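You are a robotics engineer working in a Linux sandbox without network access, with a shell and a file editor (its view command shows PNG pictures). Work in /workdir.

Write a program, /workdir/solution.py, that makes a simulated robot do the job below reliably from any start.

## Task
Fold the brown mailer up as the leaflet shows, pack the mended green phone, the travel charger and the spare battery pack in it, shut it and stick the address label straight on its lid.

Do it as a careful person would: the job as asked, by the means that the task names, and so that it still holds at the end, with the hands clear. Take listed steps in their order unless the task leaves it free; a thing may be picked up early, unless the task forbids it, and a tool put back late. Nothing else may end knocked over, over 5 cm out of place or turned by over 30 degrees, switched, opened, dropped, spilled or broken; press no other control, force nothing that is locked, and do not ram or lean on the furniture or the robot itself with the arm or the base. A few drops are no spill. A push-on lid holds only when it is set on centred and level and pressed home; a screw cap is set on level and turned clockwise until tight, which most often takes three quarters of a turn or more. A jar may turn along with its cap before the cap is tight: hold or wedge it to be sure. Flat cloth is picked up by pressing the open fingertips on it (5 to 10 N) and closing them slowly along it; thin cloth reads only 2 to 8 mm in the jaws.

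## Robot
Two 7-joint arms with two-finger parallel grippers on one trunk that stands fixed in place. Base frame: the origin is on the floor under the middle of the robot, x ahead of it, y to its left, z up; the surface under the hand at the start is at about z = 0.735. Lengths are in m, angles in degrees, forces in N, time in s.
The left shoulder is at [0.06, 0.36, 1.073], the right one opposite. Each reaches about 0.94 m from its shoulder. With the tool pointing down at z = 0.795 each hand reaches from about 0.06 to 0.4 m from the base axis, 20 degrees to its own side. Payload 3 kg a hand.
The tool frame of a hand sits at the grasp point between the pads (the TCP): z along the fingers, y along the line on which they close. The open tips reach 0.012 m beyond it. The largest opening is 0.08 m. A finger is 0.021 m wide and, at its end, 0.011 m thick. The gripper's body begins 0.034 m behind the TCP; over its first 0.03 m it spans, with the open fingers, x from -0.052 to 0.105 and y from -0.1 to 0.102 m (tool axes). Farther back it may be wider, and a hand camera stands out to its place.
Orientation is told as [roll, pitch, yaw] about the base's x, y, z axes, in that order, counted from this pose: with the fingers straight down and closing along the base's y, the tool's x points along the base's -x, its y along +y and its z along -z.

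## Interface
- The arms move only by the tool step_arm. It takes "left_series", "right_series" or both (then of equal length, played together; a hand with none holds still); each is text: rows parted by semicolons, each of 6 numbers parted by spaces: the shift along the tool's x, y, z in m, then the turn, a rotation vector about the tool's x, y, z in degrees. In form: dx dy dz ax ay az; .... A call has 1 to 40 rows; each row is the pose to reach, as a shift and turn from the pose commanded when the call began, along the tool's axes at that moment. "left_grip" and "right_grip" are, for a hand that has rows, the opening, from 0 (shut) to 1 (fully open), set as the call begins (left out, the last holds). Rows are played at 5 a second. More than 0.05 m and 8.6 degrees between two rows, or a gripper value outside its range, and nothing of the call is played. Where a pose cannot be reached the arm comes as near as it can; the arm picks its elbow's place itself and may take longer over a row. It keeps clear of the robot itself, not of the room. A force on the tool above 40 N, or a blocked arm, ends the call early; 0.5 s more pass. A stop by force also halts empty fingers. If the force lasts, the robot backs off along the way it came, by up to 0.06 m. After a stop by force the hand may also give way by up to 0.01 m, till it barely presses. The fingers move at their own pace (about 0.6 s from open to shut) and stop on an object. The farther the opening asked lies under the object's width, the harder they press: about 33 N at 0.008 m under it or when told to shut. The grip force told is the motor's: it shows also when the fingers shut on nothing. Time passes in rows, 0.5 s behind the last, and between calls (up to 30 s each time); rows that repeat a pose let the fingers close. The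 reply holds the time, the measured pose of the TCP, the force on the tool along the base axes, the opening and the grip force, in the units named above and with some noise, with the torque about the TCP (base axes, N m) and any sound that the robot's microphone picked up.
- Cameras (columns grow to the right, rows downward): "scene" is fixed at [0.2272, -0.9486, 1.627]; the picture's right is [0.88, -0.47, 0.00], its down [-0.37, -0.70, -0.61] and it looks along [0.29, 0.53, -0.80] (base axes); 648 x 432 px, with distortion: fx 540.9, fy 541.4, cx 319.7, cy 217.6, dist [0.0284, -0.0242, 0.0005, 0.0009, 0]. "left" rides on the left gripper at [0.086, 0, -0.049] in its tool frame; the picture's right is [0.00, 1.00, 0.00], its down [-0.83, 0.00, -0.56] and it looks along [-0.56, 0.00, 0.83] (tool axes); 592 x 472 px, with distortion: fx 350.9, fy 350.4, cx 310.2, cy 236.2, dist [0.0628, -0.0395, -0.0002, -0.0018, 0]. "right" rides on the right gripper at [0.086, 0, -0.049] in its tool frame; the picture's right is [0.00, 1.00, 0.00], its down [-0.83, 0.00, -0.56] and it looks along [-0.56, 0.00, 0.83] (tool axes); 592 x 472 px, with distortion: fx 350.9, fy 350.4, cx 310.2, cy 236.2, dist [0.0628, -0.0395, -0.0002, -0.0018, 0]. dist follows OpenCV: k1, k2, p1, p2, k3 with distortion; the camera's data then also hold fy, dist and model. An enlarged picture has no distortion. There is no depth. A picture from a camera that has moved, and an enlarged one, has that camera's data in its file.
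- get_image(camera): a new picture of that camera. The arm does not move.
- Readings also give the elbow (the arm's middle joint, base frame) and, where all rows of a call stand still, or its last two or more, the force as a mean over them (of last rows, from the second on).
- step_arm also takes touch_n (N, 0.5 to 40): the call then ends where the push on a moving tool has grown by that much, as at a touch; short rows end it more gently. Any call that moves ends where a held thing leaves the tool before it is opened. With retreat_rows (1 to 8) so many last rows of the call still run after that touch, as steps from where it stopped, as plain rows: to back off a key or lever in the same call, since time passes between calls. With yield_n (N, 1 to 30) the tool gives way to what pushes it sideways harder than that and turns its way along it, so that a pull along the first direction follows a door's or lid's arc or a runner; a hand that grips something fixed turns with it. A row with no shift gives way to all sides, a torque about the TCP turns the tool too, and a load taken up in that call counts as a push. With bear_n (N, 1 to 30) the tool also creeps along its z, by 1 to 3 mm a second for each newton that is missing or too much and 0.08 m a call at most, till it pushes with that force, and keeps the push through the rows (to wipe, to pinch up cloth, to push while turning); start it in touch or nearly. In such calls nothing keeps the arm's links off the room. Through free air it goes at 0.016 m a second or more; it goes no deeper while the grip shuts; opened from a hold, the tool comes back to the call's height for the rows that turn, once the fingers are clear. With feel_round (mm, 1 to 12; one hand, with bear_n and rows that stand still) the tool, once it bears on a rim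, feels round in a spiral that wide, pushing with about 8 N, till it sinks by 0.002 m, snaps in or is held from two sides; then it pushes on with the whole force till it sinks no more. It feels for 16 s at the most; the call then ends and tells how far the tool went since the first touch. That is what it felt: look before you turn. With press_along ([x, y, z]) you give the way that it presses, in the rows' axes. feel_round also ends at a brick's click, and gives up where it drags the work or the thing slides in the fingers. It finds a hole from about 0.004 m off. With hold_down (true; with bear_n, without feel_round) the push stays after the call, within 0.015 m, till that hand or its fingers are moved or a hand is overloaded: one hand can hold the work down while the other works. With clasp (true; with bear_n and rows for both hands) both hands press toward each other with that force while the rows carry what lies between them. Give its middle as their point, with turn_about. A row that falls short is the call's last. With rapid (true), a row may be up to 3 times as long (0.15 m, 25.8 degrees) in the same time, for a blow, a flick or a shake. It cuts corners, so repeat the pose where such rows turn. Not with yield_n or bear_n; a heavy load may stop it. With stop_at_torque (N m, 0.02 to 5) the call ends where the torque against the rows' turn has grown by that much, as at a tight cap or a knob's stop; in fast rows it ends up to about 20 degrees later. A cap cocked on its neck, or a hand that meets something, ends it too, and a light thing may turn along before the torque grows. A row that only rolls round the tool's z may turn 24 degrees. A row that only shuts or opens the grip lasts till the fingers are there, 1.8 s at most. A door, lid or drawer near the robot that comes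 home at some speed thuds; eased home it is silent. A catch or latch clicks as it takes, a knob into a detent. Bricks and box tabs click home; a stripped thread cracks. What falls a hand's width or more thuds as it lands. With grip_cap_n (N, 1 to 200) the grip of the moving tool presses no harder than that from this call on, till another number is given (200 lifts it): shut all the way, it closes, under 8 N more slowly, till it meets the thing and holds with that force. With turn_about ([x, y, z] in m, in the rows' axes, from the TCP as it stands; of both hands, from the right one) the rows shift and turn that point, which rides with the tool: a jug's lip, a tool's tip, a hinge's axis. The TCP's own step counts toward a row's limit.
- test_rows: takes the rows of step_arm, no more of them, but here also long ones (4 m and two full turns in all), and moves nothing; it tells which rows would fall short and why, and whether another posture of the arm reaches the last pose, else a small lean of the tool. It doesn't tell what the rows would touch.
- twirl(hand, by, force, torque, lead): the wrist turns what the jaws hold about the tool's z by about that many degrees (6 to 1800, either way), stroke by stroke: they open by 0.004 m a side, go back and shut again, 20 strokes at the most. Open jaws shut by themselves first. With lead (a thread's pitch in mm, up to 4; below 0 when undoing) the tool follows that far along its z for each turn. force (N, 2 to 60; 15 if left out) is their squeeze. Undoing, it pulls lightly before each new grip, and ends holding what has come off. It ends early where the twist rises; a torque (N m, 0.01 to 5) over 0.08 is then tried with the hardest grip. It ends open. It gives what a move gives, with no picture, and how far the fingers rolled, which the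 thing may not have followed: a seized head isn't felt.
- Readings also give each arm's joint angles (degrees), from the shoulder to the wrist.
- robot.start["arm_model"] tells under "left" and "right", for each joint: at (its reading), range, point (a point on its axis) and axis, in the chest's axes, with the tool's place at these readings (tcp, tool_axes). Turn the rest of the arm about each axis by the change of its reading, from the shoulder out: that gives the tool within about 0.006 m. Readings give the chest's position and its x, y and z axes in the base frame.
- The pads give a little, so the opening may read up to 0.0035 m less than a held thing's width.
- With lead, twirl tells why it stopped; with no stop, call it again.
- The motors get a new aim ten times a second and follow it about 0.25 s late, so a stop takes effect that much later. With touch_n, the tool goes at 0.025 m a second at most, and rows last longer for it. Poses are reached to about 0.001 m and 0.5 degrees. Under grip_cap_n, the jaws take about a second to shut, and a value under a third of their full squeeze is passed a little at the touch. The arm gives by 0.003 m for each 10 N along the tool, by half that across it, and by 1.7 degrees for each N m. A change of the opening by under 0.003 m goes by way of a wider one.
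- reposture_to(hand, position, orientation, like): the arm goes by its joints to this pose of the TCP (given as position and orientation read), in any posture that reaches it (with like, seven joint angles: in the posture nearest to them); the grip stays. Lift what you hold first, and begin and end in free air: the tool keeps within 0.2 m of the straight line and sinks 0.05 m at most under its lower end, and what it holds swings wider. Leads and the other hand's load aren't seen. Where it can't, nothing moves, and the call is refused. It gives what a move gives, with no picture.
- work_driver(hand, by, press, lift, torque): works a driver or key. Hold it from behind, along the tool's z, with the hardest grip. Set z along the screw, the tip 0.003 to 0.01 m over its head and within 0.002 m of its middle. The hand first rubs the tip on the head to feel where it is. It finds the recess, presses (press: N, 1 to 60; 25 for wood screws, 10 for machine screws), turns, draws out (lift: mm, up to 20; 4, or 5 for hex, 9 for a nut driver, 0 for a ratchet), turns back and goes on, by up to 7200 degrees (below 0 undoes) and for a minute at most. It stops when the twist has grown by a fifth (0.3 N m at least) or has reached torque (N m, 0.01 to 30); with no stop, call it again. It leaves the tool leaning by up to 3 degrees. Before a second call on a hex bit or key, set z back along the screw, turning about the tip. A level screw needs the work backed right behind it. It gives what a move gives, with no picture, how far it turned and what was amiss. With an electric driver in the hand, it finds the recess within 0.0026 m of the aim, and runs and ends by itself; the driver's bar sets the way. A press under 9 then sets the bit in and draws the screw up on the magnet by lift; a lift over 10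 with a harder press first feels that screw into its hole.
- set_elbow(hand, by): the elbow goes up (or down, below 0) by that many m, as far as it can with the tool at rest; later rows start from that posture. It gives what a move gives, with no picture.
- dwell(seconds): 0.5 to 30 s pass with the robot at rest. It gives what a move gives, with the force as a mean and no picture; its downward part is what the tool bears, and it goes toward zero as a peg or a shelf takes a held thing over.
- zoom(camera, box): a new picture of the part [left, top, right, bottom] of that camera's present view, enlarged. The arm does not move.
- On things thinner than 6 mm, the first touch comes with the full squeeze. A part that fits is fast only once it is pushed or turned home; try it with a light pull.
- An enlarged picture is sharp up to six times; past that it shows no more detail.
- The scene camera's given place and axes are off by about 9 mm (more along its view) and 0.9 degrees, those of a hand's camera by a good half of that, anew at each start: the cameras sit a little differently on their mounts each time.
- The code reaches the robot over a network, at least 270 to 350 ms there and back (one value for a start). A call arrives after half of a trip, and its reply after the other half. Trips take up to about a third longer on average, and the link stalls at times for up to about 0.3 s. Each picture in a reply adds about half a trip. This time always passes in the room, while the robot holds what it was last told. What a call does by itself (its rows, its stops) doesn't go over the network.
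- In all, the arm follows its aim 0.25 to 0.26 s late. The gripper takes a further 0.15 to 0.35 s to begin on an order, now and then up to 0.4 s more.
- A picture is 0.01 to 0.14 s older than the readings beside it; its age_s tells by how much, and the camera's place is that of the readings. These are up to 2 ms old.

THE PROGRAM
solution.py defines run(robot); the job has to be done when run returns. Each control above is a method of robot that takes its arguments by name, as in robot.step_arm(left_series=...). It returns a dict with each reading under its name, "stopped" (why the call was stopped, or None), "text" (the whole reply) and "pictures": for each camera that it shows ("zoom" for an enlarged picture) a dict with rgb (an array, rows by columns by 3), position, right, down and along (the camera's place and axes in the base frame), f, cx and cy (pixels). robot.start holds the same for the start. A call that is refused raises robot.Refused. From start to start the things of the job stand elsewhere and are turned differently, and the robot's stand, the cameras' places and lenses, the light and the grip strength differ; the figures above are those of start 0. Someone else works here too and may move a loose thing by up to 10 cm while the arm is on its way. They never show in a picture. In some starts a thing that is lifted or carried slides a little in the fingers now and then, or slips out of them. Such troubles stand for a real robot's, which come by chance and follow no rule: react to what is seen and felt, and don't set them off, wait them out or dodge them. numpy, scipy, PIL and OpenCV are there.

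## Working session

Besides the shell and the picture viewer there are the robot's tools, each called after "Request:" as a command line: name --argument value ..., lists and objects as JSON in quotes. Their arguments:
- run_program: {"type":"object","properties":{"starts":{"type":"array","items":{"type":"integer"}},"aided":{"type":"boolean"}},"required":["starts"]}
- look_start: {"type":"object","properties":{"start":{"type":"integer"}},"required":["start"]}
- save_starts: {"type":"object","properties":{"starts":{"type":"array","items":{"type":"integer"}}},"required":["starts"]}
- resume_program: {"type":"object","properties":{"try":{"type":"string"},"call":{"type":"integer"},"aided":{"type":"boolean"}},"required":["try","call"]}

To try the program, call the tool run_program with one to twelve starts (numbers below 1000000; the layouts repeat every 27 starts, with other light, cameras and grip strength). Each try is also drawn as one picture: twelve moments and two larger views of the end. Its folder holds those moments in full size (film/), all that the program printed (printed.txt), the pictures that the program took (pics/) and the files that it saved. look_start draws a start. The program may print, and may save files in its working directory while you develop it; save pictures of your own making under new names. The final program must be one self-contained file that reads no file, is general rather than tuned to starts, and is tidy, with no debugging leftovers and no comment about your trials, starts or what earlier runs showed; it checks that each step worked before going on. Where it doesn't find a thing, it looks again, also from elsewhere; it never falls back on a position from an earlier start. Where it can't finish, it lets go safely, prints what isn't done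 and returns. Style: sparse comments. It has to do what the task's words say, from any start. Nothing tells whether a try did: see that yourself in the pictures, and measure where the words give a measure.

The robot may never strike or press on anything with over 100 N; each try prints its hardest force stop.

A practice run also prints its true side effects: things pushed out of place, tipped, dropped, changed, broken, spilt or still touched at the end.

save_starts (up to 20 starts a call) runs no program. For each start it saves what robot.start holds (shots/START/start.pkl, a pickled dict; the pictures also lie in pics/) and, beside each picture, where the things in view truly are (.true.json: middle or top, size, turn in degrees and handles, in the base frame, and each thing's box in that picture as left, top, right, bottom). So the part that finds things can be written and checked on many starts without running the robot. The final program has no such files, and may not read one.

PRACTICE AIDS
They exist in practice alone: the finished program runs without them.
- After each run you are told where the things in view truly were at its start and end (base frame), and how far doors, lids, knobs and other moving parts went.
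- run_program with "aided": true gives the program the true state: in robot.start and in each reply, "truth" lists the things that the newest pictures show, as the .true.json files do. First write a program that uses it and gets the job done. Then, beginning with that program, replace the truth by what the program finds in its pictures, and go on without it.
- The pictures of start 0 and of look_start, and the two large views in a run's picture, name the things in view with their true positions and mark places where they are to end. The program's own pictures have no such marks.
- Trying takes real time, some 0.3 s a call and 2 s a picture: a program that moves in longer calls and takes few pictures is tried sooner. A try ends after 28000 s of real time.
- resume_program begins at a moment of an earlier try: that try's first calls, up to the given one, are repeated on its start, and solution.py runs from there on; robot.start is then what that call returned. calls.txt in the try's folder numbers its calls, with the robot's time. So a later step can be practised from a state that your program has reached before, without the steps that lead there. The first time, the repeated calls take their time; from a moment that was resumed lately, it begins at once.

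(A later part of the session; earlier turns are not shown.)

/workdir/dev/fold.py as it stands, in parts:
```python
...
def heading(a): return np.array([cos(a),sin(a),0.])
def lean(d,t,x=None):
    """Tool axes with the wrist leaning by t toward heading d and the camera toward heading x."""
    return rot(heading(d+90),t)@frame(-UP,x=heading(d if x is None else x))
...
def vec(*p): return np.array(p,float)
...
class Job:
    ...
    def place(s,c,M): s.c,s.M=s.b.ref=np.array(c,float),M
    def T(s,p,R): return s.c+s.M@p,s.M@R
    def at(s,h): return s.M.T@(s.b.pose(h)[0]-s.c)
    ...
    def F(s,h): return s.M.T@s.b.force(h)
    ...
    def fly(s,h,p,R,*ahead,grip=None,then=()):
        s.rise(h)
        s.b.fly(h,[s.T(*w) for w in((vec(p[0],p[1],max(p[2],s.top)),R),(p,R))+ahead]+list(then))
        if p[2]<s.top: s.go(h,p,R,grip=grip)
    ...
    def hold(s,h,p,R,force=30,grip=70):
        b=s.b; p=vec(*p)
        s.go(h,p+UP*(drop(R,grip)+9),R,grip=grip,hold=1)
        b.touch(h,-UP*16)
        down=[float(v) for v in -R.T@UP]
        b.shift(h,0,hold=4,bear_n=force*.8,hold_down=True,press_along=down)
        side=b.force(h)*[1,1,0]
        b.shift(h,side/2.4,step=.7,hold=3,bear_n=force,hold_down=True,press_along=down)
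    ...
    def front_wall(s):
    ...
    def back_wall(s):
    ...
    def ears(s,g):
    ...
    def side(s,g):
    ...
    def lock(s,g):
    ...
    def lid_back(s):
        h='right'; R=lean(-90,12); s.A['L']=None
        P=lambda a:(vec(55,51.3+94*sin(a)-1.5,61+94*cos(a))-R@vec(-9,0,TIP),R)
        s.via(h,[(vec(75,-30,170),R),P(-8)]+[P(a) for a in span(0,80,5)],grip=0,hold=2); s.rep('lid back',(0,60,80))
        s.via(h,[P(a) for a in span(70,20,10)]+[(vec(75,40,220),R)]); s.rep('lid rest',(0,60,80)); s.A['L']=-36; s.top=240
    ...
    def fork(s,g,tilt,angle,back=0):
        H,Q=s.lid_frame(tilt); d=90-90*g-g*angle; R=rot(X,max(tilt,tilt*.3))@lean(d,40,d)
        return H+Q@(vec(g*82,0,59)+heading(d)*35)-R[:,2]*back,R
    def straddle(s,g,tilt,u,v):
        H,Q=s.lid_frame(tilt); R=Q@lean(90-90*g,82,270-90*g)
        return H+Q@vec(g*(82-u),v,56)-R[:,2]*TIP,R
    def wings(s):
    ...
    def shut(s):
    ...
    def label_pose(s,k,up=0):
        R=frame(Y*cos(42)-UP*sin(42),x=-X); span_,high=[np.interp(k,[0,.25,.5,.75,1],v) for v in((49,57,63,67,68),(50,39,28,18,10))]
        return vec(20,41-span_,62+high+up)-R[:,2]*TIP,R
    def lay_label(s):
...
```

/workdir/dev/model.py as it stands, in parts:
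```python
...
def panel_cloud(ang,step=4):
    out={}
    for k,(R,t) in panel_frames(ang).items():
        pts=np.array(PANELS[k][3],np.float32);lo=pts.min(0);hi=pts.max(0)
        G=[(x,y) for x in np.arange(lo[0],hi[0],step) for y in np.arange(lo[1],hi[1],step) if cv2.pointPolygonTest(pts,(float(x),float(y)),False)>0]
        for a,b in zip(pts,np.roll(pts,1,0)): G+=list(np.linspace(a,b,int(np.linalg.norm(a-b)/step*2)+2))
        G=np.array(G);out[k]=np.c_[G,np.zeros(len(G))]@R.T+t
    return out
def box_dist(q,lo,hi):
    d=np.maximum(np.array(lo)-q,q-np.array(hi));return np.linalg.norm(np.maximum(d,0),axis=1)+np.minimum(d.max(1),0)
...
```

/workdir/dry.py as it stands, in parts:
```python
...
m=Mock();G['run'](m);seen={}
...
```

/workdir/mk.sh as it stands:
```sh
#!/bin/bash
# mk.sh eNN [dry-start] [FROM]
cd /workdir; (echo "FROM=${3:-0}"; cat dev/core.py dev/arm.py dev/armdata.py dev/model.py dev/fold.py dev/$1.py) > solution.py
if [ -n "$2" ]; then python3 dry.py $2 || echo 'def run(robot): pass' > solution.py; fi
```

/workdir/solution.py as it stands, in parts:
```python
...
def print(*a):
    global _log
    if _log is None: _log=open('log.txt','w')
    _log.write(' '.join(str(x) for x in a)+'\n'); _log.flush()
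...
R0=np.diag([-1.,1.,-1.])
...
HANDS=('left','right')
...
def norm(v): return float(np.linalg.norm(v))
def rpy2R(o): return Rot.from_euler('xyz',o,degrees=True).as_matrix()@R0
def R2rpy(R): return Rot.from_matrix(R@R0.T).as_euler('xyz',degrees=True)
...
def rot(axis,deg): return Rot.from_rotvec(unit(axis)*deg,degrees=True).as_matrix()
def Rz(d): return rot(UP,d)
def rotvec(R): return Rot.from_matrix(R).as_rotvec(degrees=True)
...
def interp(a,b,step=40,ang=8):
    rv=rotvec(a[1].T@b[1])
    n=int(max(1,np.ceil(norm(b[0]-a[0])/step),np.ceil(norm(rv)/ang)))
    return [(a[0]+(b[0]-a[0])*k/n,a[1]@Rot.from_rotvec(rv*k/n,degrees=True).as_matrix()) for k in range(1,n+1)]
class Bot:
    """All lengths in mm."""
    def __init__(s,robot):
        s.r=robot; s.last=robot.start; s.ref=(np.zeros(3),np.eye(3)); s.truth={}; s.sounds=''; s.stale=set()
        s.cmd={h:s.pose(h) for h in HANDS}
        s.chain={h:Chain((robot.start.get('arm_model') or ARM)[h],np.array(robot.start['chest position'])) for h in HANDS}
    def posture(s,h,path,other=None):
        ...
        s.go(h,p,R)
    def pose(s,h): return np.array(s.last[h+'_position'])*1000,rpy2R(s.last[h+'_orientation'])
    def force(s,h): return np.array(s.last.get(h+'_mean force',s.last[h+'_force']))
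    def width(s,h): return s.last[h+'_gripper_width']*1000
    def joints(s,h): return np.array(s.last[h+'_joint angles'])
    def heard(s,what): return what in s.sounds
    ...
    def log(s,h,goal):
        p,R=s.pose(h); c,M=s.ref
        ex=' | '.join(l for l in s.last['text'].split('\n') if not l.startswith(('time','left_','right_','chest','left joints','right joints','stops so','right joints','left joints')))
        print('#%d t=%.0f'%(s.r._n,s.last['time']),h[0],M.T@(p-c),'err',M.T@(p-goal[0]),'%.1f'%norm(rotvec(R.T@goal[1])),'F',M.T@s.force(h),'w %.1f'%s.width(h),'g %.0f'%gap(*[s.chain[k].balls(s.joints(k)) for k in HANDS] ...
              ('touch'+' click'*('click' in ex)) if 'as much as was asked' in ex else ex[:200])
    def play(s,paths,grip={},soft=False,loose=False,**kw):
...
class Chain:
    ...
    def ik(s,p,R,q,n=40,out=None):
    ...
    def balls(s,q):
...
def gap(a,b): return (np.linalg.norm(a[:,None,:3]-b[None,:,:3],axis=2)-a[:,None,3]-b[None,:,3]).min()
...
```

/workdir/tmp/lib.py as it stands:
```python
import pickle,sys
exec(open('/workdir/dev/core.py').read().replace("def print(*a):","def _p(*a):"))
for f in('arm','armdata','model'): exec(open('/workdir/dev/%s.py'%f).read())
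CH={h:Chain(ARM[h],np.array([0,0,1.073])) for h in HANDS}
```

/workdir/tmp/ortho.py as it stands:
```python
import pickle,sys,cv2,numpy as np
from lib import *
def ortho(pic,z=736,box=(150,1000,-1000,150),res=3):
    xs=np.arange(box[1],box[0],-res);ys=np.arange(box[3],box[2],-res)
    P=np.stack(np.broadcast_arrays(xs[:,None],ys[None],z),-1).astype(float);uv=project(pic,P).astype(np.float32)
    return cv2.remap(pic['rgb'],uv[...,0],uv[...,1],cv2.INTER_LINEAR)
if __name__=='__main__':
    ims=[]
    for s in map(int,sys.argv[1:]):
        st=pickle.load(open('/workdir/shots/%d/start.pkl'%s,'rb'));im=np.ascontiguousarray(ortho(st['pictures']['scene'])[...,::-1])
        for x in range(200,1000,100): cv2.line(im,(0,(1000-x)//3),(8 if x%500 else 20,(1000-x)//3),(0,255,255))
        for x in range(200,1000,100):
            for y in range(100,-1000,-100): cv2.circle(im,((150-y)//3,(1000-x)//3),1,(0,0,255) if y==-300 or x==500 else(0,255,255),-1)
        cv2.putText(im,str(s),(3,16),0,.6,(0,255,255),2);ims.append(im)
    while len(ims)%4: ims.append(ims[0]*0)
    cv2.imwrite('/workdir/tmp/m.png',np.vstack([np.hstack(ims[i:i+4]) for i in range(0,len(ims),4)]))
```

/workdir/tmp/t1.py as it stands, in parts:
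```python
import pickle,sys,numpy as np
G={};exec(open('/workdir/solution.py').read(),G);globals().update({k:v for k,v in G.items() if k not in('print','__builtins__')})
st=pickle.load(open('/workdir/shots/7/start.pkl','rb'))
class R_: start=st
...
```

```bash
cd /workdir; python3 - <<'E'
f=open('dev/fold.py').read()
f=f.replace("R=rot(X,max(tilt,tilt*.3))@lean(d,40,d)\n        return H+Q@(vec(g*82,0,59)+heading(d)*35)","R=rot(X,max(tilt,tilt*.3))@lean(d,40,d)\n        return H+Q@(vec(g*82,0,59)+heading(d)*35)")
open('dev/fold.py','w').write(f)
E
echo "" > dev/e0.py; ./mk.sh e0; cat > tmp/stage.py <<'E'
import sys,pickle,numpy as np,itertools
G={};exec(open('/workdir/solution.py').read(),G);globals().update({k:v for k,v in G.items() if k not in('print','__builtins__')}); G['print']=lambda *a:None
st=pickle.load(open('/workdir/shots/7/start.pkl','rb'))
class Mock:
    class Refused(Exception): pass
    def __init__(s):
        s.start=st;s._n=1;s.ch={h:Chain(st['arm_model'][h],np.array(st['chest position'])) for h in HANDS}
        s.q={h:np.array(st[h+'_joint angles']) for h in s.ch};s.w={h:.08 for h in s.ch}
        s.p={h:(np.array(st[h+'_position'])*1000,rpy2R(st[h+'_orientation'])) for h in s.ch};s.reset()
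        for h,p in(('left',vec(350,250,1050)),('right',vec(350,-650,1050))):
            for w in interp(s.p[h],(p,R0)): s.q[h],e=s.ch[h].ik(*w,s.q[h],n=12)
            s.p[h]=(p,R0)
        s.start=dict(st,**s.reply())
    def reset(s): s.err={h:0 for h in HANDS};s.room={h:99 for h in HANDS};s.gap=999;s.B=[];s.done=dict(s.p)
    def reply(s,text='',stopped=None):
        r={'time':0,'text':text,'stopped':stopped}
        for h in s.ch: r.update({h+'_position':s.p[h][0]/1000,h+'_orientation':R2rpy(s.p[h][1]),h+'_force':[0,0,0],h+'_gripper_width':max(s.w[h],.002),h+'_joint angles':s.q[h]})
        return r
    def step_arm(s,**k):
        rows={h:[np.array(r.split(),float) for r in k[h+'_series'].split(';')] for h in s.ch if h+'_series' in k};p0=dict(s.p);txt='';stop=None
        n=len(list(rows.values())[0])
        if 'touch_n' in k: n=max(1,n*2//3);stop='touch';txt='as much as was asked'
        for i in range(n):
            for h,v in rows.items():
                new=s.p[h]=(p0[h][0]+p0[h][1]@v[i][:3]*1000,p0[h][1]@Rot.from_rotvec(v[i][3:],degrees=True).as_matrix())
                if norm(new[0]-s.done[h][0])+3*norm(rotvec(new[1].T@s.done[h][1]))<(40 if i<n-1 else 12): continue
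                s.done[h]=new;ch=s.ch[h];s.q[h],e=ch.ik(*new,s.q[h],n=8);s.err[h]=max(s.err[h],e);s.room[h]=min(s.room[h],np.minimum(s.q[h]-ch.lim[:,0],ch.lim[:,1]-s.q[h]).min())
                B={k:s.ch[k].balls(s.q[k]) for k in HANDS};s.gap=min(s.gap,gap(*B.values()));s.B.append(np.vstack([B[h][:37],np.r_[new[0],20]]))
        return s.reply(txt,stop)
    def reposture_to(s,hand,position,orientation,like=None):
        s.q[hand]=np.array(like);s.done[hand]=s.p[hand]=(np.array(position)*1000,rpy2R(orientation));return s.reply()
Job.F=lambda s,h:np.array([20.,20.,20.])*np.sign(s.at(h)+1e-3);Job.rep=lambda s,*a,**k:None;Bot.heard=lambda s,w:True;Bot.log=lambda *a:None
Bot.width=lambda s,h:type('W',(float,),{'__sub__':lambda a,b:0.})(max(2,s.last[h+'_gripper_width']*1000))
def A(j): j.front_wall()
def B(j): j.fly('left',vec(28,-54,130),lean(0,0)); j.b.r.reset(); j.back_wall()
def C(j): j.top=290; RH=lean(0,30,180); j.fly('left',vec(168,0,120),RH); j.hold('left',(168,0,0),RH,grip=60); j.ears(-1); j.side(-1); j.lock(-1)
def D(j): j.top=290; RH=lean(198,34,198); j.fly('left',vec(-120,-50,130),RH); j.hold('left',(-91,-41,63),RH,grip=0); j.ears(1); j.side(1); j.lock(1); j.lid_back()
def E(j): j.top=240; j.A.update(BW=83,L=-36); j.wings(); j.shut()
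def run1(a):
    k,c=a;m=Mock();j=Job(m);j.place(vec(c[0],c[1],738.5),Rz(c[2]))
    try: globals()[k](j)
    except Trouble as e: return c,None
    return c,(m.err,m.room,m.gap,np.vstack(m.B).astype(np.float32))
if __name__=='__main__':
    from multiprocessing import Pool
    k=sys.argv[1];grid=list(itertools.product(*eval(sys.argv[2])))
    with Pool(2) as P: R=dict(P.map(run1,[(k,c) for c in grid]))
    try: old=pickle.load(open('/workdir/tmp/st%s.pkl'%k,'rb')) if len(sys.argv)<4 else {}
    except: old={}
    old.update(R);pickle.dump(old,open('/workdir/tmp/st%s.pkl'%k,'wb'))
    xs,ys,ws=eval(sys.argv[2])
    for w in ws:
        print(k,'yaw',w,'x=',xs)
        for y in ys: print('%5d'%y,*['%12s'%('-' if R[x,y,w] is None else '/'.join('%d'%R[x,y,w][1][h] if R[x,y,w][0][h]<1.5 else 'X' for h in HANDS)+' g%d'%R[x,y,w][2]) for x in xs])
E
cd tmp; export OMP_NUM_THREADS=1; time python3 stage.py A "(450,500,550,600),(-240,-280,-320,-360),(100,130,160)"; time python3 stage.py B "(450,500,550,600),(-240,-280,-320,-360),(115,135,160)"
```

```text
A yaw 100 x= (450, 500, 550, 600)
 -240     41/2 g53     32/8 g53            -            -
 -280     34/2 g53    21/10 g53            -            -
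 -320     24/6 g53            -            -            -
 -360            -            -            -            -
A yaw 130 x= (450, 500, 550, 600)
 -240     53/2 g53     48/9 g53    41/15 g49    32/24 g46
 -280     48/3 g53    43/11 g53    35/18 g50    22/26 g47
 -320     44/6 g53    37/14 g53    27/21 g52            -
 -360    37/10 g53    29/17 g53            -            -
A yaw 160 x= (450, 500, 550, 600)
 -240    55/22 g53    51/31 g53    46/40 g53    40/41 g53
 -280    50/25 g53    46/34 g53    40/43 g53    32/41 g53
 -320    44/28 g53    39/37 g53    31/45 g53            -
 -360    36/30 g53    28/39 g53            -            -
B yaw 115 x= (450, 500, 550, 600)
 -240            -            -            -            -
 -280            -            -            -            -
 -320            -            -            -            -
 -360            -            -            -            -
B yaw 135 x= (450, 500, 550, 600)
 -240            -     15/5 g50    20/13 g50     25/8 g50
 -280            -     19/7 g50     23/2 g50     14/2 g50
 -320     19/X g50     23/4 g49     26/2 g49            -
 -360     24/2 g50     12/9 g50            -            -
B yaw 160 x= (450, 500, 550, 600)
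 -240    20/11 g49    21/18 g49    22/24 g50    25/33 g50
 -280    25/13 g49    25/21 g49    23/27 g45    X/36 g-59
 -320    26/16 g49    18/21 g44     X/30 g46            -
 -360    X/18 g-26     X/24 g53            -            -
real	0m14.392s
user	0m26.077s
sys	0m0.141s

real	0m17.502s
user	0m32.865s
sys	0m0.099s
```

```bash
cd /workdir/tmp; export OMP_NUM_THREADS=1; time python3 stage.py C "(480,530,580,620),(-290,-340,-400),(70,90,110)"; time python3 stage.py D "(470,510,550,600),(-260,-310,-360),(-120,-90,-60)"; time python3 stage.py E "(470,510,550,590),(-260,-300,-340),(-105,-90,-75)"
```

```text
C yaw 70 x= (480, 530, 580, 620)
 -290     34/5 g43     33/2 g43     32/X g43     30/2 g43
 -340     29/6 g43     28/2 g43    26/25 g43    18/31 g43
 -400     22/8 g43    21/21 g43     X/32 g44            -
C yaw 90 x= (480, 530, 580, 620)
 -290    18/17 g43    18/25 g43    18/11 g43     17/2 g43
 -340     8/18 g43    12/24 g43     12/2 g43     11/2 g43
 -400    10/19 g43      6/2 g43      6/2 g43      5/2 g43
C yaw 110 x= (480, 530, 580, 620)
 -290    16/17 g43     39/X g43     36/3 g43     29/9 g43
 -340     23/5 g43     28/X g43     36/2 g43     31/X g43
 -400     31/2 g43     30/X g43     31/5 g43     27/X g43
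D yaw -120 x= (470, 510, 550, 600)
 -260            -            -            -            -
 -310      57/X g1            -    49/2 g-10            -
 -360            -     42/X g25     38/2 g15     31/X g25
D yaw -90 x= (470, 510, 550, 600)
 -260            -     32/X g24      36/8 g2     41/24 g7
 -310     28/X g25     33/2 g22     34/X g26    39/24 g21
 -360     33/X g25     35/X g25     38/X g25    40/27 g18
D yaw -60 x= (470, 510, 550, 600)
 -260    20/15 g17    27/22 g18    27/26 g16    29/33 g16
 -310    34/16 g22    33/23 g17    33/29 g17            -
 -360    39/17 g25    39/25 g19    40/32 g19            -
E yaw -105 x= (470, 510, 550, 590)
 -260            -      9/X g60     13/2 g60     18/2 g60
 -300            -     14/2 g60     18/2 g60     25/2 g60
 -340            -     20/X g60     25/2 g60            -
E yaw -90 x= (470, 510, 550, 590)
 -260      6/X g60      9/2 g60     13/2 g60     16/2 g60
 -300     10/5 g60     13/5 g60     16/X g60     19/6 g60
 -340    14/14 g60    16/14 g60    19/14 g60    23/15 g60
E yaw -75 x= (470, 510, 550, 590)
 -260     7/19 g60     7/22 g60    11/25 g60     9/28 g60
 -300    11/18 g60    14/24 g60    14/23 g60    13/26 g60
 -340    14/18 g60    17/24 g60    17/27 g60            -
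real	0m21.661s
user	0m39.706s
sys	0m0.129s

real	0m20.057s
user	0m36.632s
sys	0m0.088s

real	0m33.345s
user	1m0.529s
sys	0m0.112s
```

```bash
cd /workdir/tmp; export OMP_NUM_THREADS=1; cat > best.py <<'E'
from stage import *
k=sys.argv[1];R=pickle.load(open('st%s.pkl'%k,'rb'))
ANG=dict(A={},B=dict(FW=83),C=dict(FW=83,BW=83,TF=25),D=dict(FW=83,BW=83,TF=25,LOW=90,LWT=90,LIW=90,LFE=90,LBE=90),E=dict(FW=83,BW=83,L=-36,TF=25,LOW=90,LWT=90,LIW=90,LFE=90,LBE=90,ROW=90,RWT=90,RIW=90,RFE=90,RBE=90))[k]
cl=np.vstack(list(panel_cloud(ANG,12).values()))
def clear(B,x0,y0):
    f=box_dist(B[:,:3],(x0-105,y0+262,700),(x0+50,y0+390,812))-B[:,3]
    q=(B[:,:3]-[x0+232,y0,735])@rot(Y,25); l=box_dist(q,(0,-230,0),(200,230,330))-B[:,3]
    return f.min(),l.min()
for x0,y0 in((460,-300),(525,-310),(590,-310),(690,-315),(520,-360),(580,-355),(660,-350),(535,-405),(460,-405),(620,-405),(690,-405)):
    out=[]
    for c,r in R.items():
        if r is None: continue
        B=np.vstack([r[3],np.c_[cl@Rz(c[2]).T+[c[0],c[1],738.5],np.zeros(len(cl))]]); f,l=clear(B,x0,y0)
        ik=min(r[1][h] if r[0][h]<1.5 else -10 for h in HANDS); sup=c[0]-(x0-240)-(60 if k=='E' else 90)
        out.append((min(ik+5,f,l,sup,25)+.01*(ik+min(f,40)+min(l,40)),c,ik,f,l,sup))
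    out.sort(key=lambda o:-o[0]); print(x0,y0,*[' | %s ik%d f%d l%d s%d'%o[1:] for o in out[:3]])
E
python3 stage.py A "(420,460,500,540,580),(-240,-280,-320,-360,-400),(120,140,160,180,200)" 1 >/dev/null; python3 best.py A; python3 stage.py B "(420,460,500,540,580),(-200,-240,-280,-320,-350),(145,160,175,190)" 1 >/dev/null; python3 best.py B; python3 stage.py C "(440,480,520,560),(-290,-340,-400),(60,75,90,105)" 1 > /dev/null;python3 best.py C
```

```text
460 -300  | (420, -240, 200) ik35 f40 l50 s110  | (420, -280, 200) ik34 f62 l50 s110  | (420, -320, 200) ik32 f93 l50 s110
525 -310  | (460, -240, 200) ik38 f51 l75 s85  | (460, -280, 200) ik36 f75 l75 s85  | (460, -320, 200) ik35 f100 l75 s85
590 -310  | (540, -240, 200) ik43 f44 l60 s100  | (500, -240, 200) ik41 f51 l100 s60  | (500, -280, 200) ik39 f91 l100 s60
690 -315  | (580, -240, 200) ik38 f46 l120 s40  | (580, -240, 180) ik41 f33 l122 s40  | (580, -280, 180) ik33 f39 l122 s40
520 -360  | (460, -280, 200) ik36 f40 l70 s90  | (460, -320, 200) ik35 f66 l70 s90  | (420, -280, 200) ik34 f41 l110 s50
580 -355  | (500, -280, 200) ik39 f46 l90 s70  | (460, -320, 180) ik37 f48 l132 s30  | (460, -280, 200) ik36 f46 l130 s30
660 -350  | (540, -280, 180) ik39 f43 l132 s30  | (540, -280, 200) ik35 f51 l130 s30  | (540, -320, 180) ik29 f50 l132 s30
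535 -405  | (460, -320, 200) ik35 f36 l85 s75  | (420, -360, 200) ik31 f76 l125 s35  | (420, -360, 180) ik31 f42 l127 s35
460 -405  | (420, -360, 200) ik31 f46 l50 s110  | (420, -320, 200) ik32 f28 l50 s110  | (460, -400, 140) ik20 f37 l34 s150
620 -405  | (500, -320, 200) ik31 f36 l130 s30  | (500, -320, 180) ik36 f30 l132 s30  | (500, -360, 180) ik20 f47 l132 s30
690 -405  | (540, -320, 180) ik29 f52 l162 s0  | (540, -280, 180) ik39 f25 l162 s0  | (540, -320, 200) ik18 f36 l160 s0
460 -300  | (420, -200, 190) ik19 f85 l48 s110  | (420, -240, 190) ik18 f121 l48 s110  | (420, -280, 175) ik17 f144 l49 s110
525 -310  | (500, -200, 190) ik33 f78 l33 s125  | (460, -200, 190) ik26 f73 l73 s85  | (460, -240, 190) ik25 f112 l73 s85
590 -310  | (500, -200, 190) ik33 f72 l98 s60  | (540, -200, 190) ik29 f74 l58 s100  | (540, -200, 175) ik28 f87 l59 s100
690 -315  | (580, -200, 175) ik29 f88 l119 s40  | (580, -240, 160) ik24 f108 l120 s40  | (580, -200, 190) ik22 f67 l118 s40
520 -360  | (460, -240, 190) ik25 f63 l68 s90  | (460, -280, 175) ik21 f105 l69 s90  | (460, -240, 175) ik20 f78 l69 s90
580 -355  | (540, -200, 175) ik28 f42 l49 s110  | (500, -240, 175) ik27 f85 l89 s70  | (540, -240, 175) ik27 f76 l49 s110
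660 -350  | (580, -200, 175) ik29 f50 l89 s70  | (540, -200, 175) ik28 f54 l129 s30  | (540, -240, 175) ik27 f94 l129 s30
535 -405  | (500, -280, 175) ik21 f67 l44 s115  | (460, -280, 175) ik21 f75 l84 s75  | (500, -240, 175) ik27 f31 l44 s115
460 -405  | (420, -280, 175) ik17 f72 l49 s110  | (420, -280, 190) ik17 f61 l48 s110  | (420, -240, 190) ik18 f21 l48 s110
620 -405  | (500, -240, 175) ik27 f39 l129 s30  | (540, -280, 160) ik25 f61 l90 s70  | (540, -240, 175) ik27 f35 l89 s70
690 -405  | (580, -280, 145) ik21 f56 l136 s40  | (580, -240, 160) ik24 f34 l120 s40  | (580, -240, 175) ik19 f39 l119 s40
460 -300  | (480, -400, 75) ik15 f87 l45 s170  | (440, -340, 105) ik15 f33 l19 s130  | (440, -400, 90) ik14 f32 l57 s130
525 -310  | (520, -340, 75) ik21 f42 l68 s145  | (560, -340, 75) ik24 f48 l31 s185  | (520, -400, 75) ik18 f80 l68 s145
590 -310  | (560, -340, 75) ik24 f42 l90 s120  | (520, -340, 75) ik21 f42 l127 s80  | (520, -400, 75) ik18 f80 l127 s80
690 -315  | (560, -340, 75) ik24 f37 l181 s20  | (560, -400, 75) ik17 f79 l181 s20  | (560, -340, 60) ik2 f44 l186 s20
520 -360  | (520, -400, 75) ik18 f52 l63 s150  | (560, -400, 75) ik17 f57 l27 s190  | (480, -400, 75) ik15 f51 l99 s110
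580 -355  | (520, -400, 75) ik18 f56 l118 s90  | (560, -400, 75) ik17 f56 l81 s130  | (480, -400, 75) ik15 f56 l154 s50
660 -350  | (560, -400, 75) ik17 f60 l154 s50  | (520, -400, 75) ik18 f60 l190 s10  | (520, -400, 60) ik7 f69 l196 s10
535 -405  | (560, -400, 75) ik17 f14 l41 s175  | (520, -400, 60) ik7 f16 l81 s135  | (440, -400, 105) ik5 f14 l87 s55
460 -405  | (480, -400, 75) ik15 f14 l45 s170  | (520, -400, 60) ik7 f36 l13 s210  | (520, -340, 60) ik6 f15 l13 s210
620 -405  | (520, -400, 60) ik7 f16 l158 s50  | (480, -400, 90) ik10 f19 l166 s10  | (480, -400, 105) ik3 f17 l130 s10
690 -405  | (560, -400, 75) ik17 f7 l181 s20  | (560, -400, 105) ik2 f15 l121 s20  | (560, -400, 90) ik2 f10 l157 s20
```

```bash
cd /workdir/tmp; export OMP_NUM_THREADS=1; python3 stage.py D "(430,470,510,550,600),(-260,-310,-360,-400),(-90,-75,-60,-45)" 1 >/dev/null; python3 best.py D; python3 stage.py E "(430,470,510,550,590),(-260,-300,-340,-380),(-90,-75,-60)" 1 >/dev/null; python3 best.py E
```

```text
460 -300  | (510, -400, -75) ik22 f125 l30 s200  | (470, -400, -60) ik20 f150 l29 s160  | (510, -360, -75) ik19 f103 l26 s200
525 -310  | (600, -400, -90) ik30 f107 l39 s225  | (550, -400, -75) ik29 f122 l49 s175  | (550, -360, -75) ik27 f102 l49 s175
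590 -310  | (600, -360, -75) ik37 f109 l62 s160  | (550, -400, -60) ik34 f170 l74 s110  | (600, -310, -75) ik32 f67 l62 s160
690 -315  | (600, -360, -75) ik37 f143 l153 s60  | (600, -310, -75) ik32 f101 l153 s60  | (600, -400, -75) ik32 f173 l153 s60
520 -360  | (550, -400, -75) ik29 f96 l44 s180  | (550, -360, -75) ik27 f64 l44 s180  | (600, -400, -90) ik30 f72 l34 s230
580 -355  | (600, -360, -75) ik37 f69 l53 s170  | (550, -400, -60) ik34 f141 l54 s120  | (510, -400, -45) ik32 f170 l40 s80
660 -350  | (600, -360, -75) ik37 f107 l126 s90  | (550, -400, -60) ik34 f167 l128 s40  | (600, -310, -75) ik32 f72 l126 s90
535 -405  | (600, -400, -90) ik30 f40 l48 s215  | (550, -400, -75) ik29 f62 l58 s165  | (510, -400, -60) ik27 f110 l44 s125
460 -405  | (510, -400, -75) ik22 f60 l26 s200  | (510, -360, -75) ik19 f27 l26 s200  | (470, -400, -75) ik15 f63 l62 s160
620 -405  | (600, -360, -75) ik37 f40 l90 s130  | (550, -400, -60) ik34 f111 l85 s80  | (510, -400, -45) ik32 f132 l76 s40
690 -405  | (600, -360, -75) ik37 f70 l153 s60  | (600, -400, -75) ik32 f101 l153 s60  | (600, -400, -90) ik30 f64 l188 s60
460 -300  | (510, -380, -90) ik21 f34 l27 s230  | (470, -380, -90) ik18 f22 l64 s190  | (470, -380, -75) ik19 f21 l33 s190
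525 -310  | (550, -380, -90) ik22 f23 l50 s205  | (510, -380, -90) ik21 f21 l86 s165  | (470, -380, -90) ik18 f21 l122 s125
590 -310  | (470, -380, -75) ik19 f36 l151 s60  | (510, -380, -75) ik21 f21 l115 s100  | (590, -380, -90) ik23 f21 l73 s180
690 -315  | (550, -340, -75) ik17 f35 l169 s40  | (590, -380, -90) ik23 f20 l163 s80  | (550, -380, -90) ik22 f20 l200 s40
520 -360  | (550, -380, -90) ik22 f20 l45 s210  | (510, -380, -75) ik21 f14 l51 s170  | (510, -380, -90) ik21 f13 l82 s170
580 -355  | (470, -380, -75) ik19 f21 l142 s70  | (590, -380, -90) ik23 f14 l64 s190  | (550, -380, -90) ik22 f14 l100 s150
660 -350  | (510, -380, -75) ik21 f40 l178 s30  | (510, -340, -75) ik17 f31 l178 s30  | (510, -300, -75) ik14 f19 l178 s30
535 -405  | (590, -380, -90) ik23 f11 l23 s235  | (550, -380, -90) ik22 f2 l59 s195  | (550, -340, -90) ik14 f-2 l59 s195
460 -405  | (510, -380, -90) ik21 f10 l27 s230  | (470, -380, -90) ik18 f-1 l64 s190  | (510, -340, -90) ik14 f-2 l27 s230
620 -405  | (470, -380, -75) ik19 f25 l178 s30  | (470, -340, -75) ik14 f19 l178 s30  | (470, -300, -75) ik11 f18 l178 s30
690 -405  | (550, -380, -75) ik12 f16 l169 s40  | (550, -340, -75) ik17 f10 l169 s40  | (550, -300, -75) ik14 f10 l169 s40<string>:197: RuntimeWarning: divide by zero encountered in scalar divide
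```

```bash
cd /workdir/tmp; cat > o2.py <<'E'
from ortho import *
ims=[]
for s,x0,y0 in((10,459,-291),(18,582,-357),(13,692,-318),(2,581,-321)):
    st=pickle.load(open('/workdir/shots/%d/start.pkl'%s,'rb'));im=np.ascontiguousarray(ortho(st['pictures']['scene'],box=(x0-400,x0+400,y0-800,y0+500),res=2)[...,::-1])
    for x in range(-400,400,100):
        for y in range(-800,500,100): cv2.circle(im,((500-y)//2,(400-x)//2),2,(0,0,255) if y==0 or x==0 else(0,255,255),-1)
    ims.append(im)
cv2.imwrite('m.png',np.vstack([np.hstack(ims[:2]),np.hstack(ims[2:])]))
E
python3 o2.py
```

```text
(no output)
```

View /workdir/tmp/m.png

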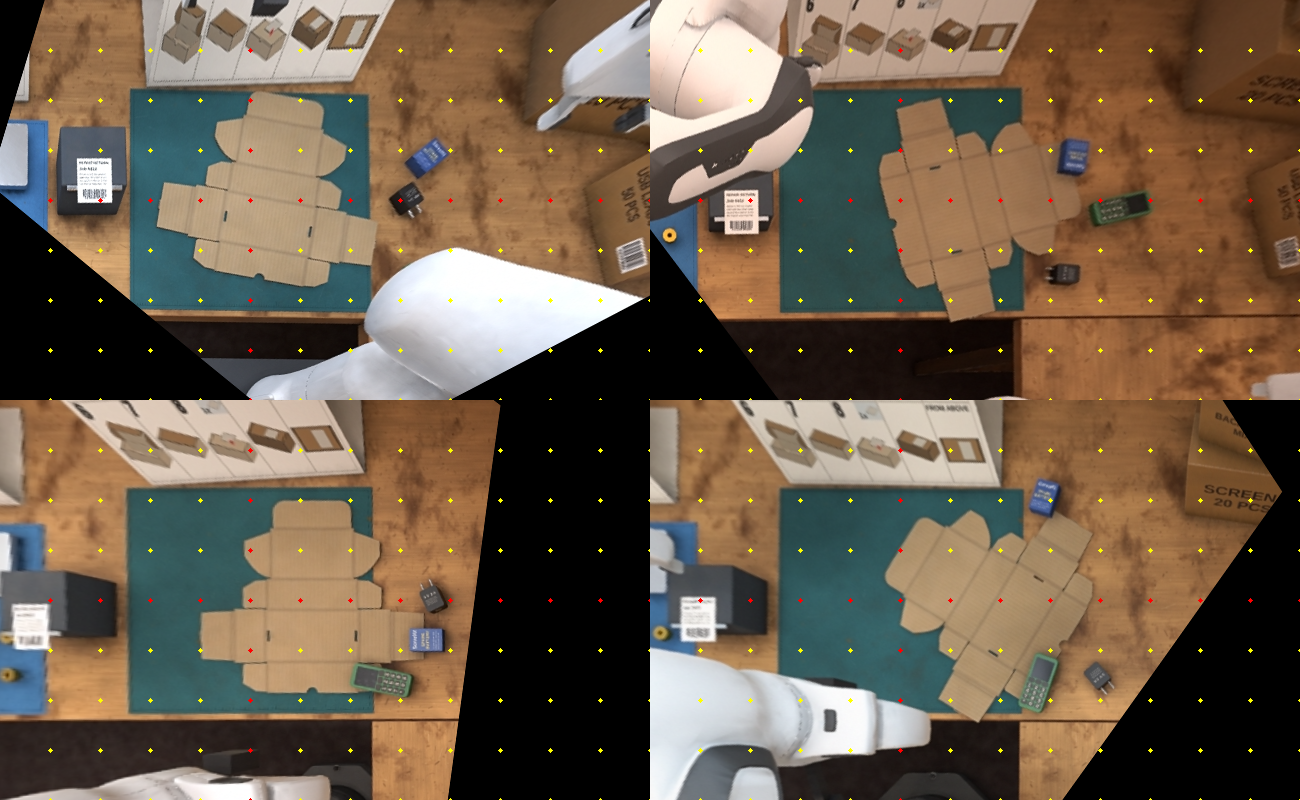

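```bash
cd /workdir; python3 - <<'E'
f=open('dev/fold.py').read()
f=f.replace("lean(d,40,d)\n        return H+Q@(vec(g*82,0,59)+heading(d)*35)","lean(d,32,d)\n        return H+Q@(vec(g*82,0,59)+heading(d)*38)").replace("lean(90-90*g,82,270-90*g)","lean(90-90*g,72,270-90*g)")
open('dev/fold.py','w').write(f)
f=open('tmp/stage.py').read()
f=f.replace("def run1","def F(j): j.top=150; j.fly('left',*j.label_pose(0,90),j.label_pose(1)); j.lay_label()\ndef run1").replace("Bot.log=lambda *a:None","Bot.log=lambda *a:None")
open('tmp/stage.py','w').write(f)
f=open('tmp/best.py').read()
f=f.replace("sup=c[0]-(x0-240)-(60 if k=='E' else 90)","sup=c[0]-(x0-240)-(60 if k in'EF' else 90)\n        if k=='B': sup=min(c[0]+(Rz(c[2])@[170+15*e,32*e,0])[0]-(x0-238) for e in(-1,1))+10").replace("RBE=90))[k]","RBE=90),F=dict(FW=83,BW=90,L=90,TF=90,LOW=90,LWT=90,LIW=90,ROW=90,RWT=90,RIW=90))[k]")
open('tmp/best.py','w').write(f)
E
./mk.sh e0; cd tmp; export OMP_NUM_THREADS=1; python3 stage.py B "(420,460,500,540,570,600,630),(-200,-240,-280,-310),(130,145,160,175)" 1 | cut -c1-100; python3 best.py B;  python3 stage.py E "(480,510,550),(-300,-340,-370),(-95,-85,-75)" 1 ; python3 best.py E; python3 stage.py F "(480,510,550),(-300,-340,-370),(-95,-85,-75)" 1; python3 best.py F
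```

```text
B yaw 130 x= (420, 460, 500, 540, 570, 600, 630)
 -200            -            -            -     19/2 g49     22/2 g29    26/12 g50    29/21 g50
 -240            -            -     17/2 g49     21/2 g49    25/13 g49    28/18 g50    23/22 g50
 -280            -            -     20/4 g50    24/10 g49    27/15 g50    29/17 g50            -
 -310            -            -     23/6 g50     27/8 g49            -            -            -
B yaw 145 x= (420, 460, 500, 540, 570, 600, 630)
 -200            -      8/5 g50     10/4 g50    13/10 g50     16/2 g50    19/19 g50    22/22 g50
 -240            -     12/2 g50     14/6 g50    17/12 g50    20/17 g50    22/21 g50    25/23 g50
 -280     15/X g50     17/3 g50     19/9 g50    21/15 g50    23/20 g50    24/23 g50            -
 -310     19/2 g50     20/6 g50    22/11 g50    24/17 g50    21/22 g50            -            -
B yaw 160 x= (420, 460, 500, 540, 570, 600, 630)
 -200     14/3 g49    15/10 g49    16/16 g49    17/22 g50    19/25 g50    20/31 g50    23/36 g50
 -240     19/6 g49    20/12 g49    21/18 g49    22/23 g50    23/28 g50    25/33 g50    20/39 g50
 -280     24/8 g50    25/14 g49    25/21 g49    25/25 g45    20/31 g45    X/36 g-59     X/41 g53
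 -310    28/10 g49    27/17 g49    22/21 g50    11/27 g42    X/33 g-37     X/38 g53            -
B yaw 175 x= (420, 460, 500, 540, 570, 600, 630)
 -200    28/14 g50    28/20 g50    28/26 g42    28/33 g42    29/39 g42    27/45 g43    21/45 g43
 -240    34/15 g50    33/20 g43    31/27 g40    27/34 g40    22/40 g40     9/46 g41     X/47 g49
 -280    31/17 g50    27/21 g40    21/28 g40      X/35 g2      X/41 g1     X/47 g53     X/48 g53
 -310    23/14 g41    16/21 g41     X/23 g14     X/36 g53     X/41 g53     X/48 g53            -
460 -300  | (420, -280, 175) ik17 f144 l49 s20  | (420, -240, 175) ik15 f112 l49 s20  | (420, -310, 175) ik14 f168 l49 s20
525 -310  | (500, -240, 175) ik27 f95 l34 s35  | (500, -200, 175) ik26 f67 l34 s35  | (500, -310, 160) ik21 f108 l35 s38
590 -310  | (570, -310, 145) ik21 f69 l46 s58  | (570, -280, 145) ik20 f40 l46 s58  | (570, -200, 175) ik29 f63 l29 s40
690 -315  | (630, -240, 145) ik23 f23 l86 s18  | (630, -200, 145) ik22 f14 l86 s18  | (600, -280, 130) ik17 f27 l146 s14
520 -360  | (500, -240, 175) ik27 f57 l29 s40  | (500, -310, 160) ik21 f61 l30 s43  | (500, -200, 175) ik26 f35 l29 s40
580 -355  | (570, -310, 145) ik21 f26 l36 s68  | (540, -280, 160) ik25 f55 l50 s23  | (540, -240, 160) ik22 f35 l50 s23
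660 -350  | (630, -200, 175) ik21 f46 l39 s30  | (630, -240, 160) ik20 f26 l40 s33  | (630, -200, 160) ik23 f21 l40 s33
535 -405  | (500, -280, 175) ik21 f67 l44 s25  | (500, -310, 160) ik21 f38 l45 s28  | (500, -240, 175) ik27 f31 l44 s25
460 -405  | (420, -280, 175) ik17 f72 l49 s20  | (420, -240, 175) ik15 f32 l49 s20  | (420, -310, 175) ik14 f88 l49 s20
620 -405  | (600, -240, 175) ik9 f30 l29 s40  | (570, -280, 160) ik20 f43 l60 s13  | (570, -240, 160) ik23 f13 l60 s13
690 -405  | (630, -240, 160) ik20 f17 l70 s3  | (600, -280, 130) ik17 f0 l146 s14  | (630, -240, 145) ik23 f-2 l86 s18
E yaw -95 x= (480, 510, 550)
 -300     24/2 g46     26/2 g46     29/2 g46
 -340     28/8 g46     30/8 g46     32/5 g46
 -370     31/X g46     32/X g46     30/5 g46
E yaw -85 x= (480, 510, 550)
 -300     23/X g46     25/X g46     28/6 g46
 -340    28/19 g46    29/23 g46    32/29 g46
 -370    31/19 g46    33/24 g46     31/4 g46
E yaw -75 x= (480, 510, 550)
 -300    20/20 g46    20/24 g46     29/5 g46
 -340    18/20 g46    21/24 g46     32/7 g46
 -370    17/20 g46     20/5 g46     31/6 g46
460 -300  | (480, -370, -85) ik19 f47 l44 s200  | (480, -340, -85) ik19 f38 l44 s200  | (480, -340, -75) ik18 f38 l27 s200
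525 -310  | (510, -370, -85) ik24 f44 l76 s165  | (550, -340, -85) ik29 f31 l40 s205  | (510, -340, -85) ik23 f31 l76 s165
590 -310  | (510, -370, -85) ik24 f44 l135 s100  | (550, -340, -85) ik29 f31 l99 s140  | (510, -340, -85) ik23 f31 l135 s100
690 -315  | (550, -340, -85) ik29 f27 l189 s40  | (550, -340, -75) ik7 f44 l172 s40  | (550, -370, -75) ik6 f63 l172 s40
520 -360  | (510, -370, -85) ik24 f15 l72 s170  | (480, -370, -85) ik19 f15 l99 s140  | (480, -370, -75) ik17 f14 l81 s140
580 -355  | (510, -370, -85) ik24 f19 l126 s110  | (480, -370, -85) ik19 f19 l153 s80  | (480, -370, -75) ik17 f18 l135 s80
660 -350  | (510, -340, -75) ik21 f37 l181 s30  | (510, -370, -85) ik24 f25 l198 s30  | (510, -300, -75) ik20 f27 l181 s30
535 -405  | (550, -370, -95) ik5 f17 l72 s195  | (550, -340, -95) ik5 f10 l72 s195  | (550, -300, -95) ik2 f6 l72 s195
460 -405  | (510, -370, -85) ik24 f17 l17 s230  | (510, -340, -85) ik23 f11 l17 s230  | (480, -340, -95) ik8 f10 l68 s200
620 -405  | (480, -370, -75) ik17 f20 l172 s40  | (480, -340, -75) ik18 f18 l172 s40  | (480, -300, -75) ik20 f18 l172 s40
690 -405  | (550, -340, -75) ik7 f18 l172 s40  | (550, -370, -75) ik6 f20 l172 s40  | (550, -300, -75) ik5 f18 l172 s40
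F yaw -95 x= (480, 510, 550)
 -300    13/15 g35    13/21 g35    13/28 g35
 -340    13/15 g35    13/21 g35    13/28 g35
 -370    13/16 g35    13/21 g35            -
F yaw -85 x= (480, 510, 550)
 -300    15/16 g35    15/22 g35    15/29 g35
 -340    15/16 g35    15/22 g35            -
 -370            -            -            -
F yaw -75 x= (480, 510, 550)
 -300    17/18 g35    17/23 g35    17/30 g35
 -340            -            -            -
 -370            -            -            -
460 -300  | (480, -340, -85) ik15 f123 l26 s200  | (480, -300, -85) ik15 f117 l26 s200  | (480, -300, -95) ik13 f115 l56 s200
525 -310  | (480, -300, -75) ik17 f106 l62 s135  | (510, -300, -75) ik17 f106 l35 s165  | (480, -340, -85) ik15 f133 l85 s135
590 -310  | (480, -300, -75) ik17 f106 l121 s70  | (510, -300, -75) ik17 f106 l93 s100  | (550, -300, -75) ik17 f106 l57 s140
690 -315  | (550, -300, -75) ik17 f103 l148 s40  | (550, -300, -85) ik15 f106 l171 s40  | (550, -300, -95) ik13 f115 l201 s40
520 -360  | (480, -300, -75) ik17 f56 l57 s140  | (510, -300, -75) ik17 f56 l30 s170  | (480, -340, -85) ik15 f101 l80 s140
580 -355  | (480, -300, -75) ik17 f61 l111 s80  | (510, -300, -75) ik17 f61 l84 s110  | (550, -300, -75) ik17 f61 l48 s150
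660 -350  | (510, -300, -75) ik17 f73 l157 s30  | (550, -300, -75) ik17 f66 l121 s70  | (510, -340, -85) ik15 f111 l180 s30
535 -405  | (480, -340, -85) ik15 f56 l94 s125  | (510, -340, -85) ik15 f56 l67 s155  | (480, -340, -95) ik13 f55 l124 s125
460 -405  | (480, -340, -85) ik15 f56 l26 s200  | (480, -340, -95) ik13 f55 l56 s200  | (480, -370, -95) ik13 f85 l56 s200
620 -405  | (480, -300, -75) ik17 f23 l148 s40  | (480, -340, -85) ik15 f56 l171 s40  | (510, -340, -85) ik15 f56 l144 s70
690 -405  | (550, -300, -75) ik17 f23 l148 s40  | (550, -340, -95) ik13 f65 l201 s40  | (550, -300, -95) ik13 f25 l201 s40
```

```bash
cd /workdir/tmp; export OMP_NUM_THREADS=1; python3 stage.py C "(470,500,530,560,590),(-320,-350,-390,-440),(76,84,92)" 1; python3 stage.py D "(500,530,560,600),(-330,-360,-400),(-85,-78,-70)" 1 2>&1 | grep -v Warn; python3 best.py C;python3 best.py D
```

```text
C yaw 76 x= (470, 500, 530, 560, 590)
 -320     26/7 g43     26/2 g43    26/22 g43    25/27 g43     25/2 g43
 -350     23/8 g43     23/2 g43    23/23 g43    22/28 g43    21/33 g43
 -390    19/13 g43    19/19 g43    18/24 g43    18/28 g43    16/31 g43
 -440    13/17 g43    13/22 g43    12/25 g43     11/9 g43            -
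C yaw 84 x= (470, 500, 530, 560, 590)
 -320     20/2 g43    20/19 g43    20/24 g43    20/29 g43    19/31 g43
 -350    16/15 g43    16/20 g43    16/25 g43    16/27 g43     16/2 g43
 -390    11/16 g43    12/21 g43    12/24 g43     11/2 g43     11/2 g43
 -440     6/19 g43      6/2 g43      5/2 g43      5/2 g43      5/2 g43
C yaw 92 x= (470, 500, 530, 560, 590)
 -320    13/16 g43     8/21 g43    12/24 g43     12/2 g43     12/2 g43
 -350    14/17 g43     9/22 g43      7/2 g43      8/2 g43      8/2 g43
 -390    16/18 g43     11/2 g43      6/2 g43     6/15 g43      6/X g43
 -440     16/8 g43     11/9 g43     5/11 g43      6/2 g43      6/8 g43
D yaw -85 x= (500, 530, 560, 600)
 -330     29/X g25     32/X g25     35/X g25    39/28 g17
 -360     32/X g25     34/X g25    38/25 g16    40/31 g16
 -400    39/16 g16    40/22 g16    39/27 g16    35/34 g16
D yaw -78 x= (500, 530, 560, 600)
 -330     27/X g25    29/21 g16    31/27 g16    35/33 g16
 -360    30/17 g16    32/22 g16    34/28 g16    38/35 g16
 -400    34/19 g18    36/24 g18    38/30 g18    39/30 g16
D yaw -70 x= (500, 530, 560, 600)
 -330    28/18 g17    29/24 g18    31/25 g16    34/30 g16
 -360    32/19 g20    33/25 g20    34/27 g16    37/32 g16
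 -400    36/22 g25    37/27 g25    39/30 g17            -
460 -300  | (500, -390, 76) ik19 f83 l25 s190  | (470, -390, 92) ik16 f31 l28 s160  | (470, -350, 84) ik15 f54 l38 s160
525 -310  | (530, -350, 76) ik23 f51 l57 s155  | (560, -350, 76) ik22 f57 l30 s185  | (560, -320, 76) ik25 f29 l30 s185
590 -310  | (530, -350, 76) ik23 f51 l116 s90  | (560, -350, 76) ik22 f51 l88 s120  | (590, -350, 76) ik21 f51 l61 s150
690 -315  | (590, -350, 76) ik21 f46 l152 s50  | (590, -390, 76) ik16 f71 l152 s50  | (560, -350, 76) ik22 f46 l179 s20
520 -360  | (500, -390, 76) ik19 f41 l79 s130  | (530, -390, 76) ik18 f43 l52 s160  | (560, -390, 76) ik18 f48 l25 s190
580 -355  | (500, -390, 76) ik19 f46 l134 s70  | (530, -390, 76) ik18 f46 l107 s100  | (560, -390, 76) ik18 f46 l79 s130
660 -350  | (560, -390, 76) ik18 f51 l152 s50  | (590, -390, 76) ik16 f51 l125 s80  | (530, -390, 76) ik18 f51 l179 s20
535 -405  | (470, -440, 76) ik13 f46 l120 s85  | (500, -440, 76) ik13 f46 l93 s115  | (530, -440, 76) ik12 f46 l66 s145
460 -405  | (470, -440, 76) ik13 f47 l52 s160  | (500, -440, 76) ik13 f53 l25 s190  | (470, -440, 92) ik8 f31 l24 s160
620 -405  | (500, -440, 76) ik13 f46 l170 s30  | (530, -440, 76) ik12 f46 l143 s60  | (500, -440, 92) ik9 f41 l145 s30
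690 -405  | (560, -440, 76) ik9 f46 l179 s20  | (590, -440, 92) ik6 f39 l126 s50  | (560, -390, 92) ik6 f10 l154 s20
460 -300  | (530, -400, -85) ik22 f111 l35 s220  | (500, -400, -70) ik22 f132 l24 s190  | (500, -400, -78) ik19 f122 l46 s190
525 -310  | (560, -400, -78) ik30 f120 l50 s185  | (560, -360, -78) ik28 f100 l47 s185  | (560, -400, -85) ik27 f107 l65 s185
590 -310  | (600, -360, -78) ik35 f101 l70 s160  | (600, -400, -85) ik34 f108 l88 s160  | (600, -330, -78) ik33 f75 l70 s160
690 -315  | (600, -360, -78) ik35 f141 l160 s60  | (600, -400, -85) ik34 f134 l178 s60  | (600, -330, -78) ik33 f116 l160 s60
520 -360  | (560, -400, -78) ik30 f91 l42 s190  | (560, -360, -78) ik28 f58 l42 s190  | (560, -400, -85) ik27 f79 l60 s190
580 -355  | (600, -360, -78) ik35 f62 l61 s170  | (600, -400, -85) ik34 f83 l79 s170  | (600, -330, -78) ik33 f41 l61 s170
660 -350  | (600, -360, -78) ik35 f97 l133 s90  | (600, -400, -85) ik34 f102 l151 s90  | (600, -330, -78) ik33 f74 l133 s90
535 -405  | (600, -400, -85) ik34 f45 l38 s215  | (560, -400, -78) ik30 f55 l56 s175  | (560, -400, -85) ik27 f45 l74 s175
460 -405  | (530, -400, -85) ik22 f45 l33 s220  | (500, -400, -78) ik19 f55 l42 s190  | (500, -400, -70) ik22 f70 l22 s190
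620 -405  | (600, -400, -85) ik34 f47 l115 s130  | (600, -360, -70) ik32 f57 l76 s130  | (600, -400, -78) ik30 f65 l97 s130
690 -405  | (600, -360, -78) ik35 f70 l160 s60  | (600, -400, -85) ik34 f81 l178 s60  | (600, -330, -78) ik33 f49 l160 s60
```

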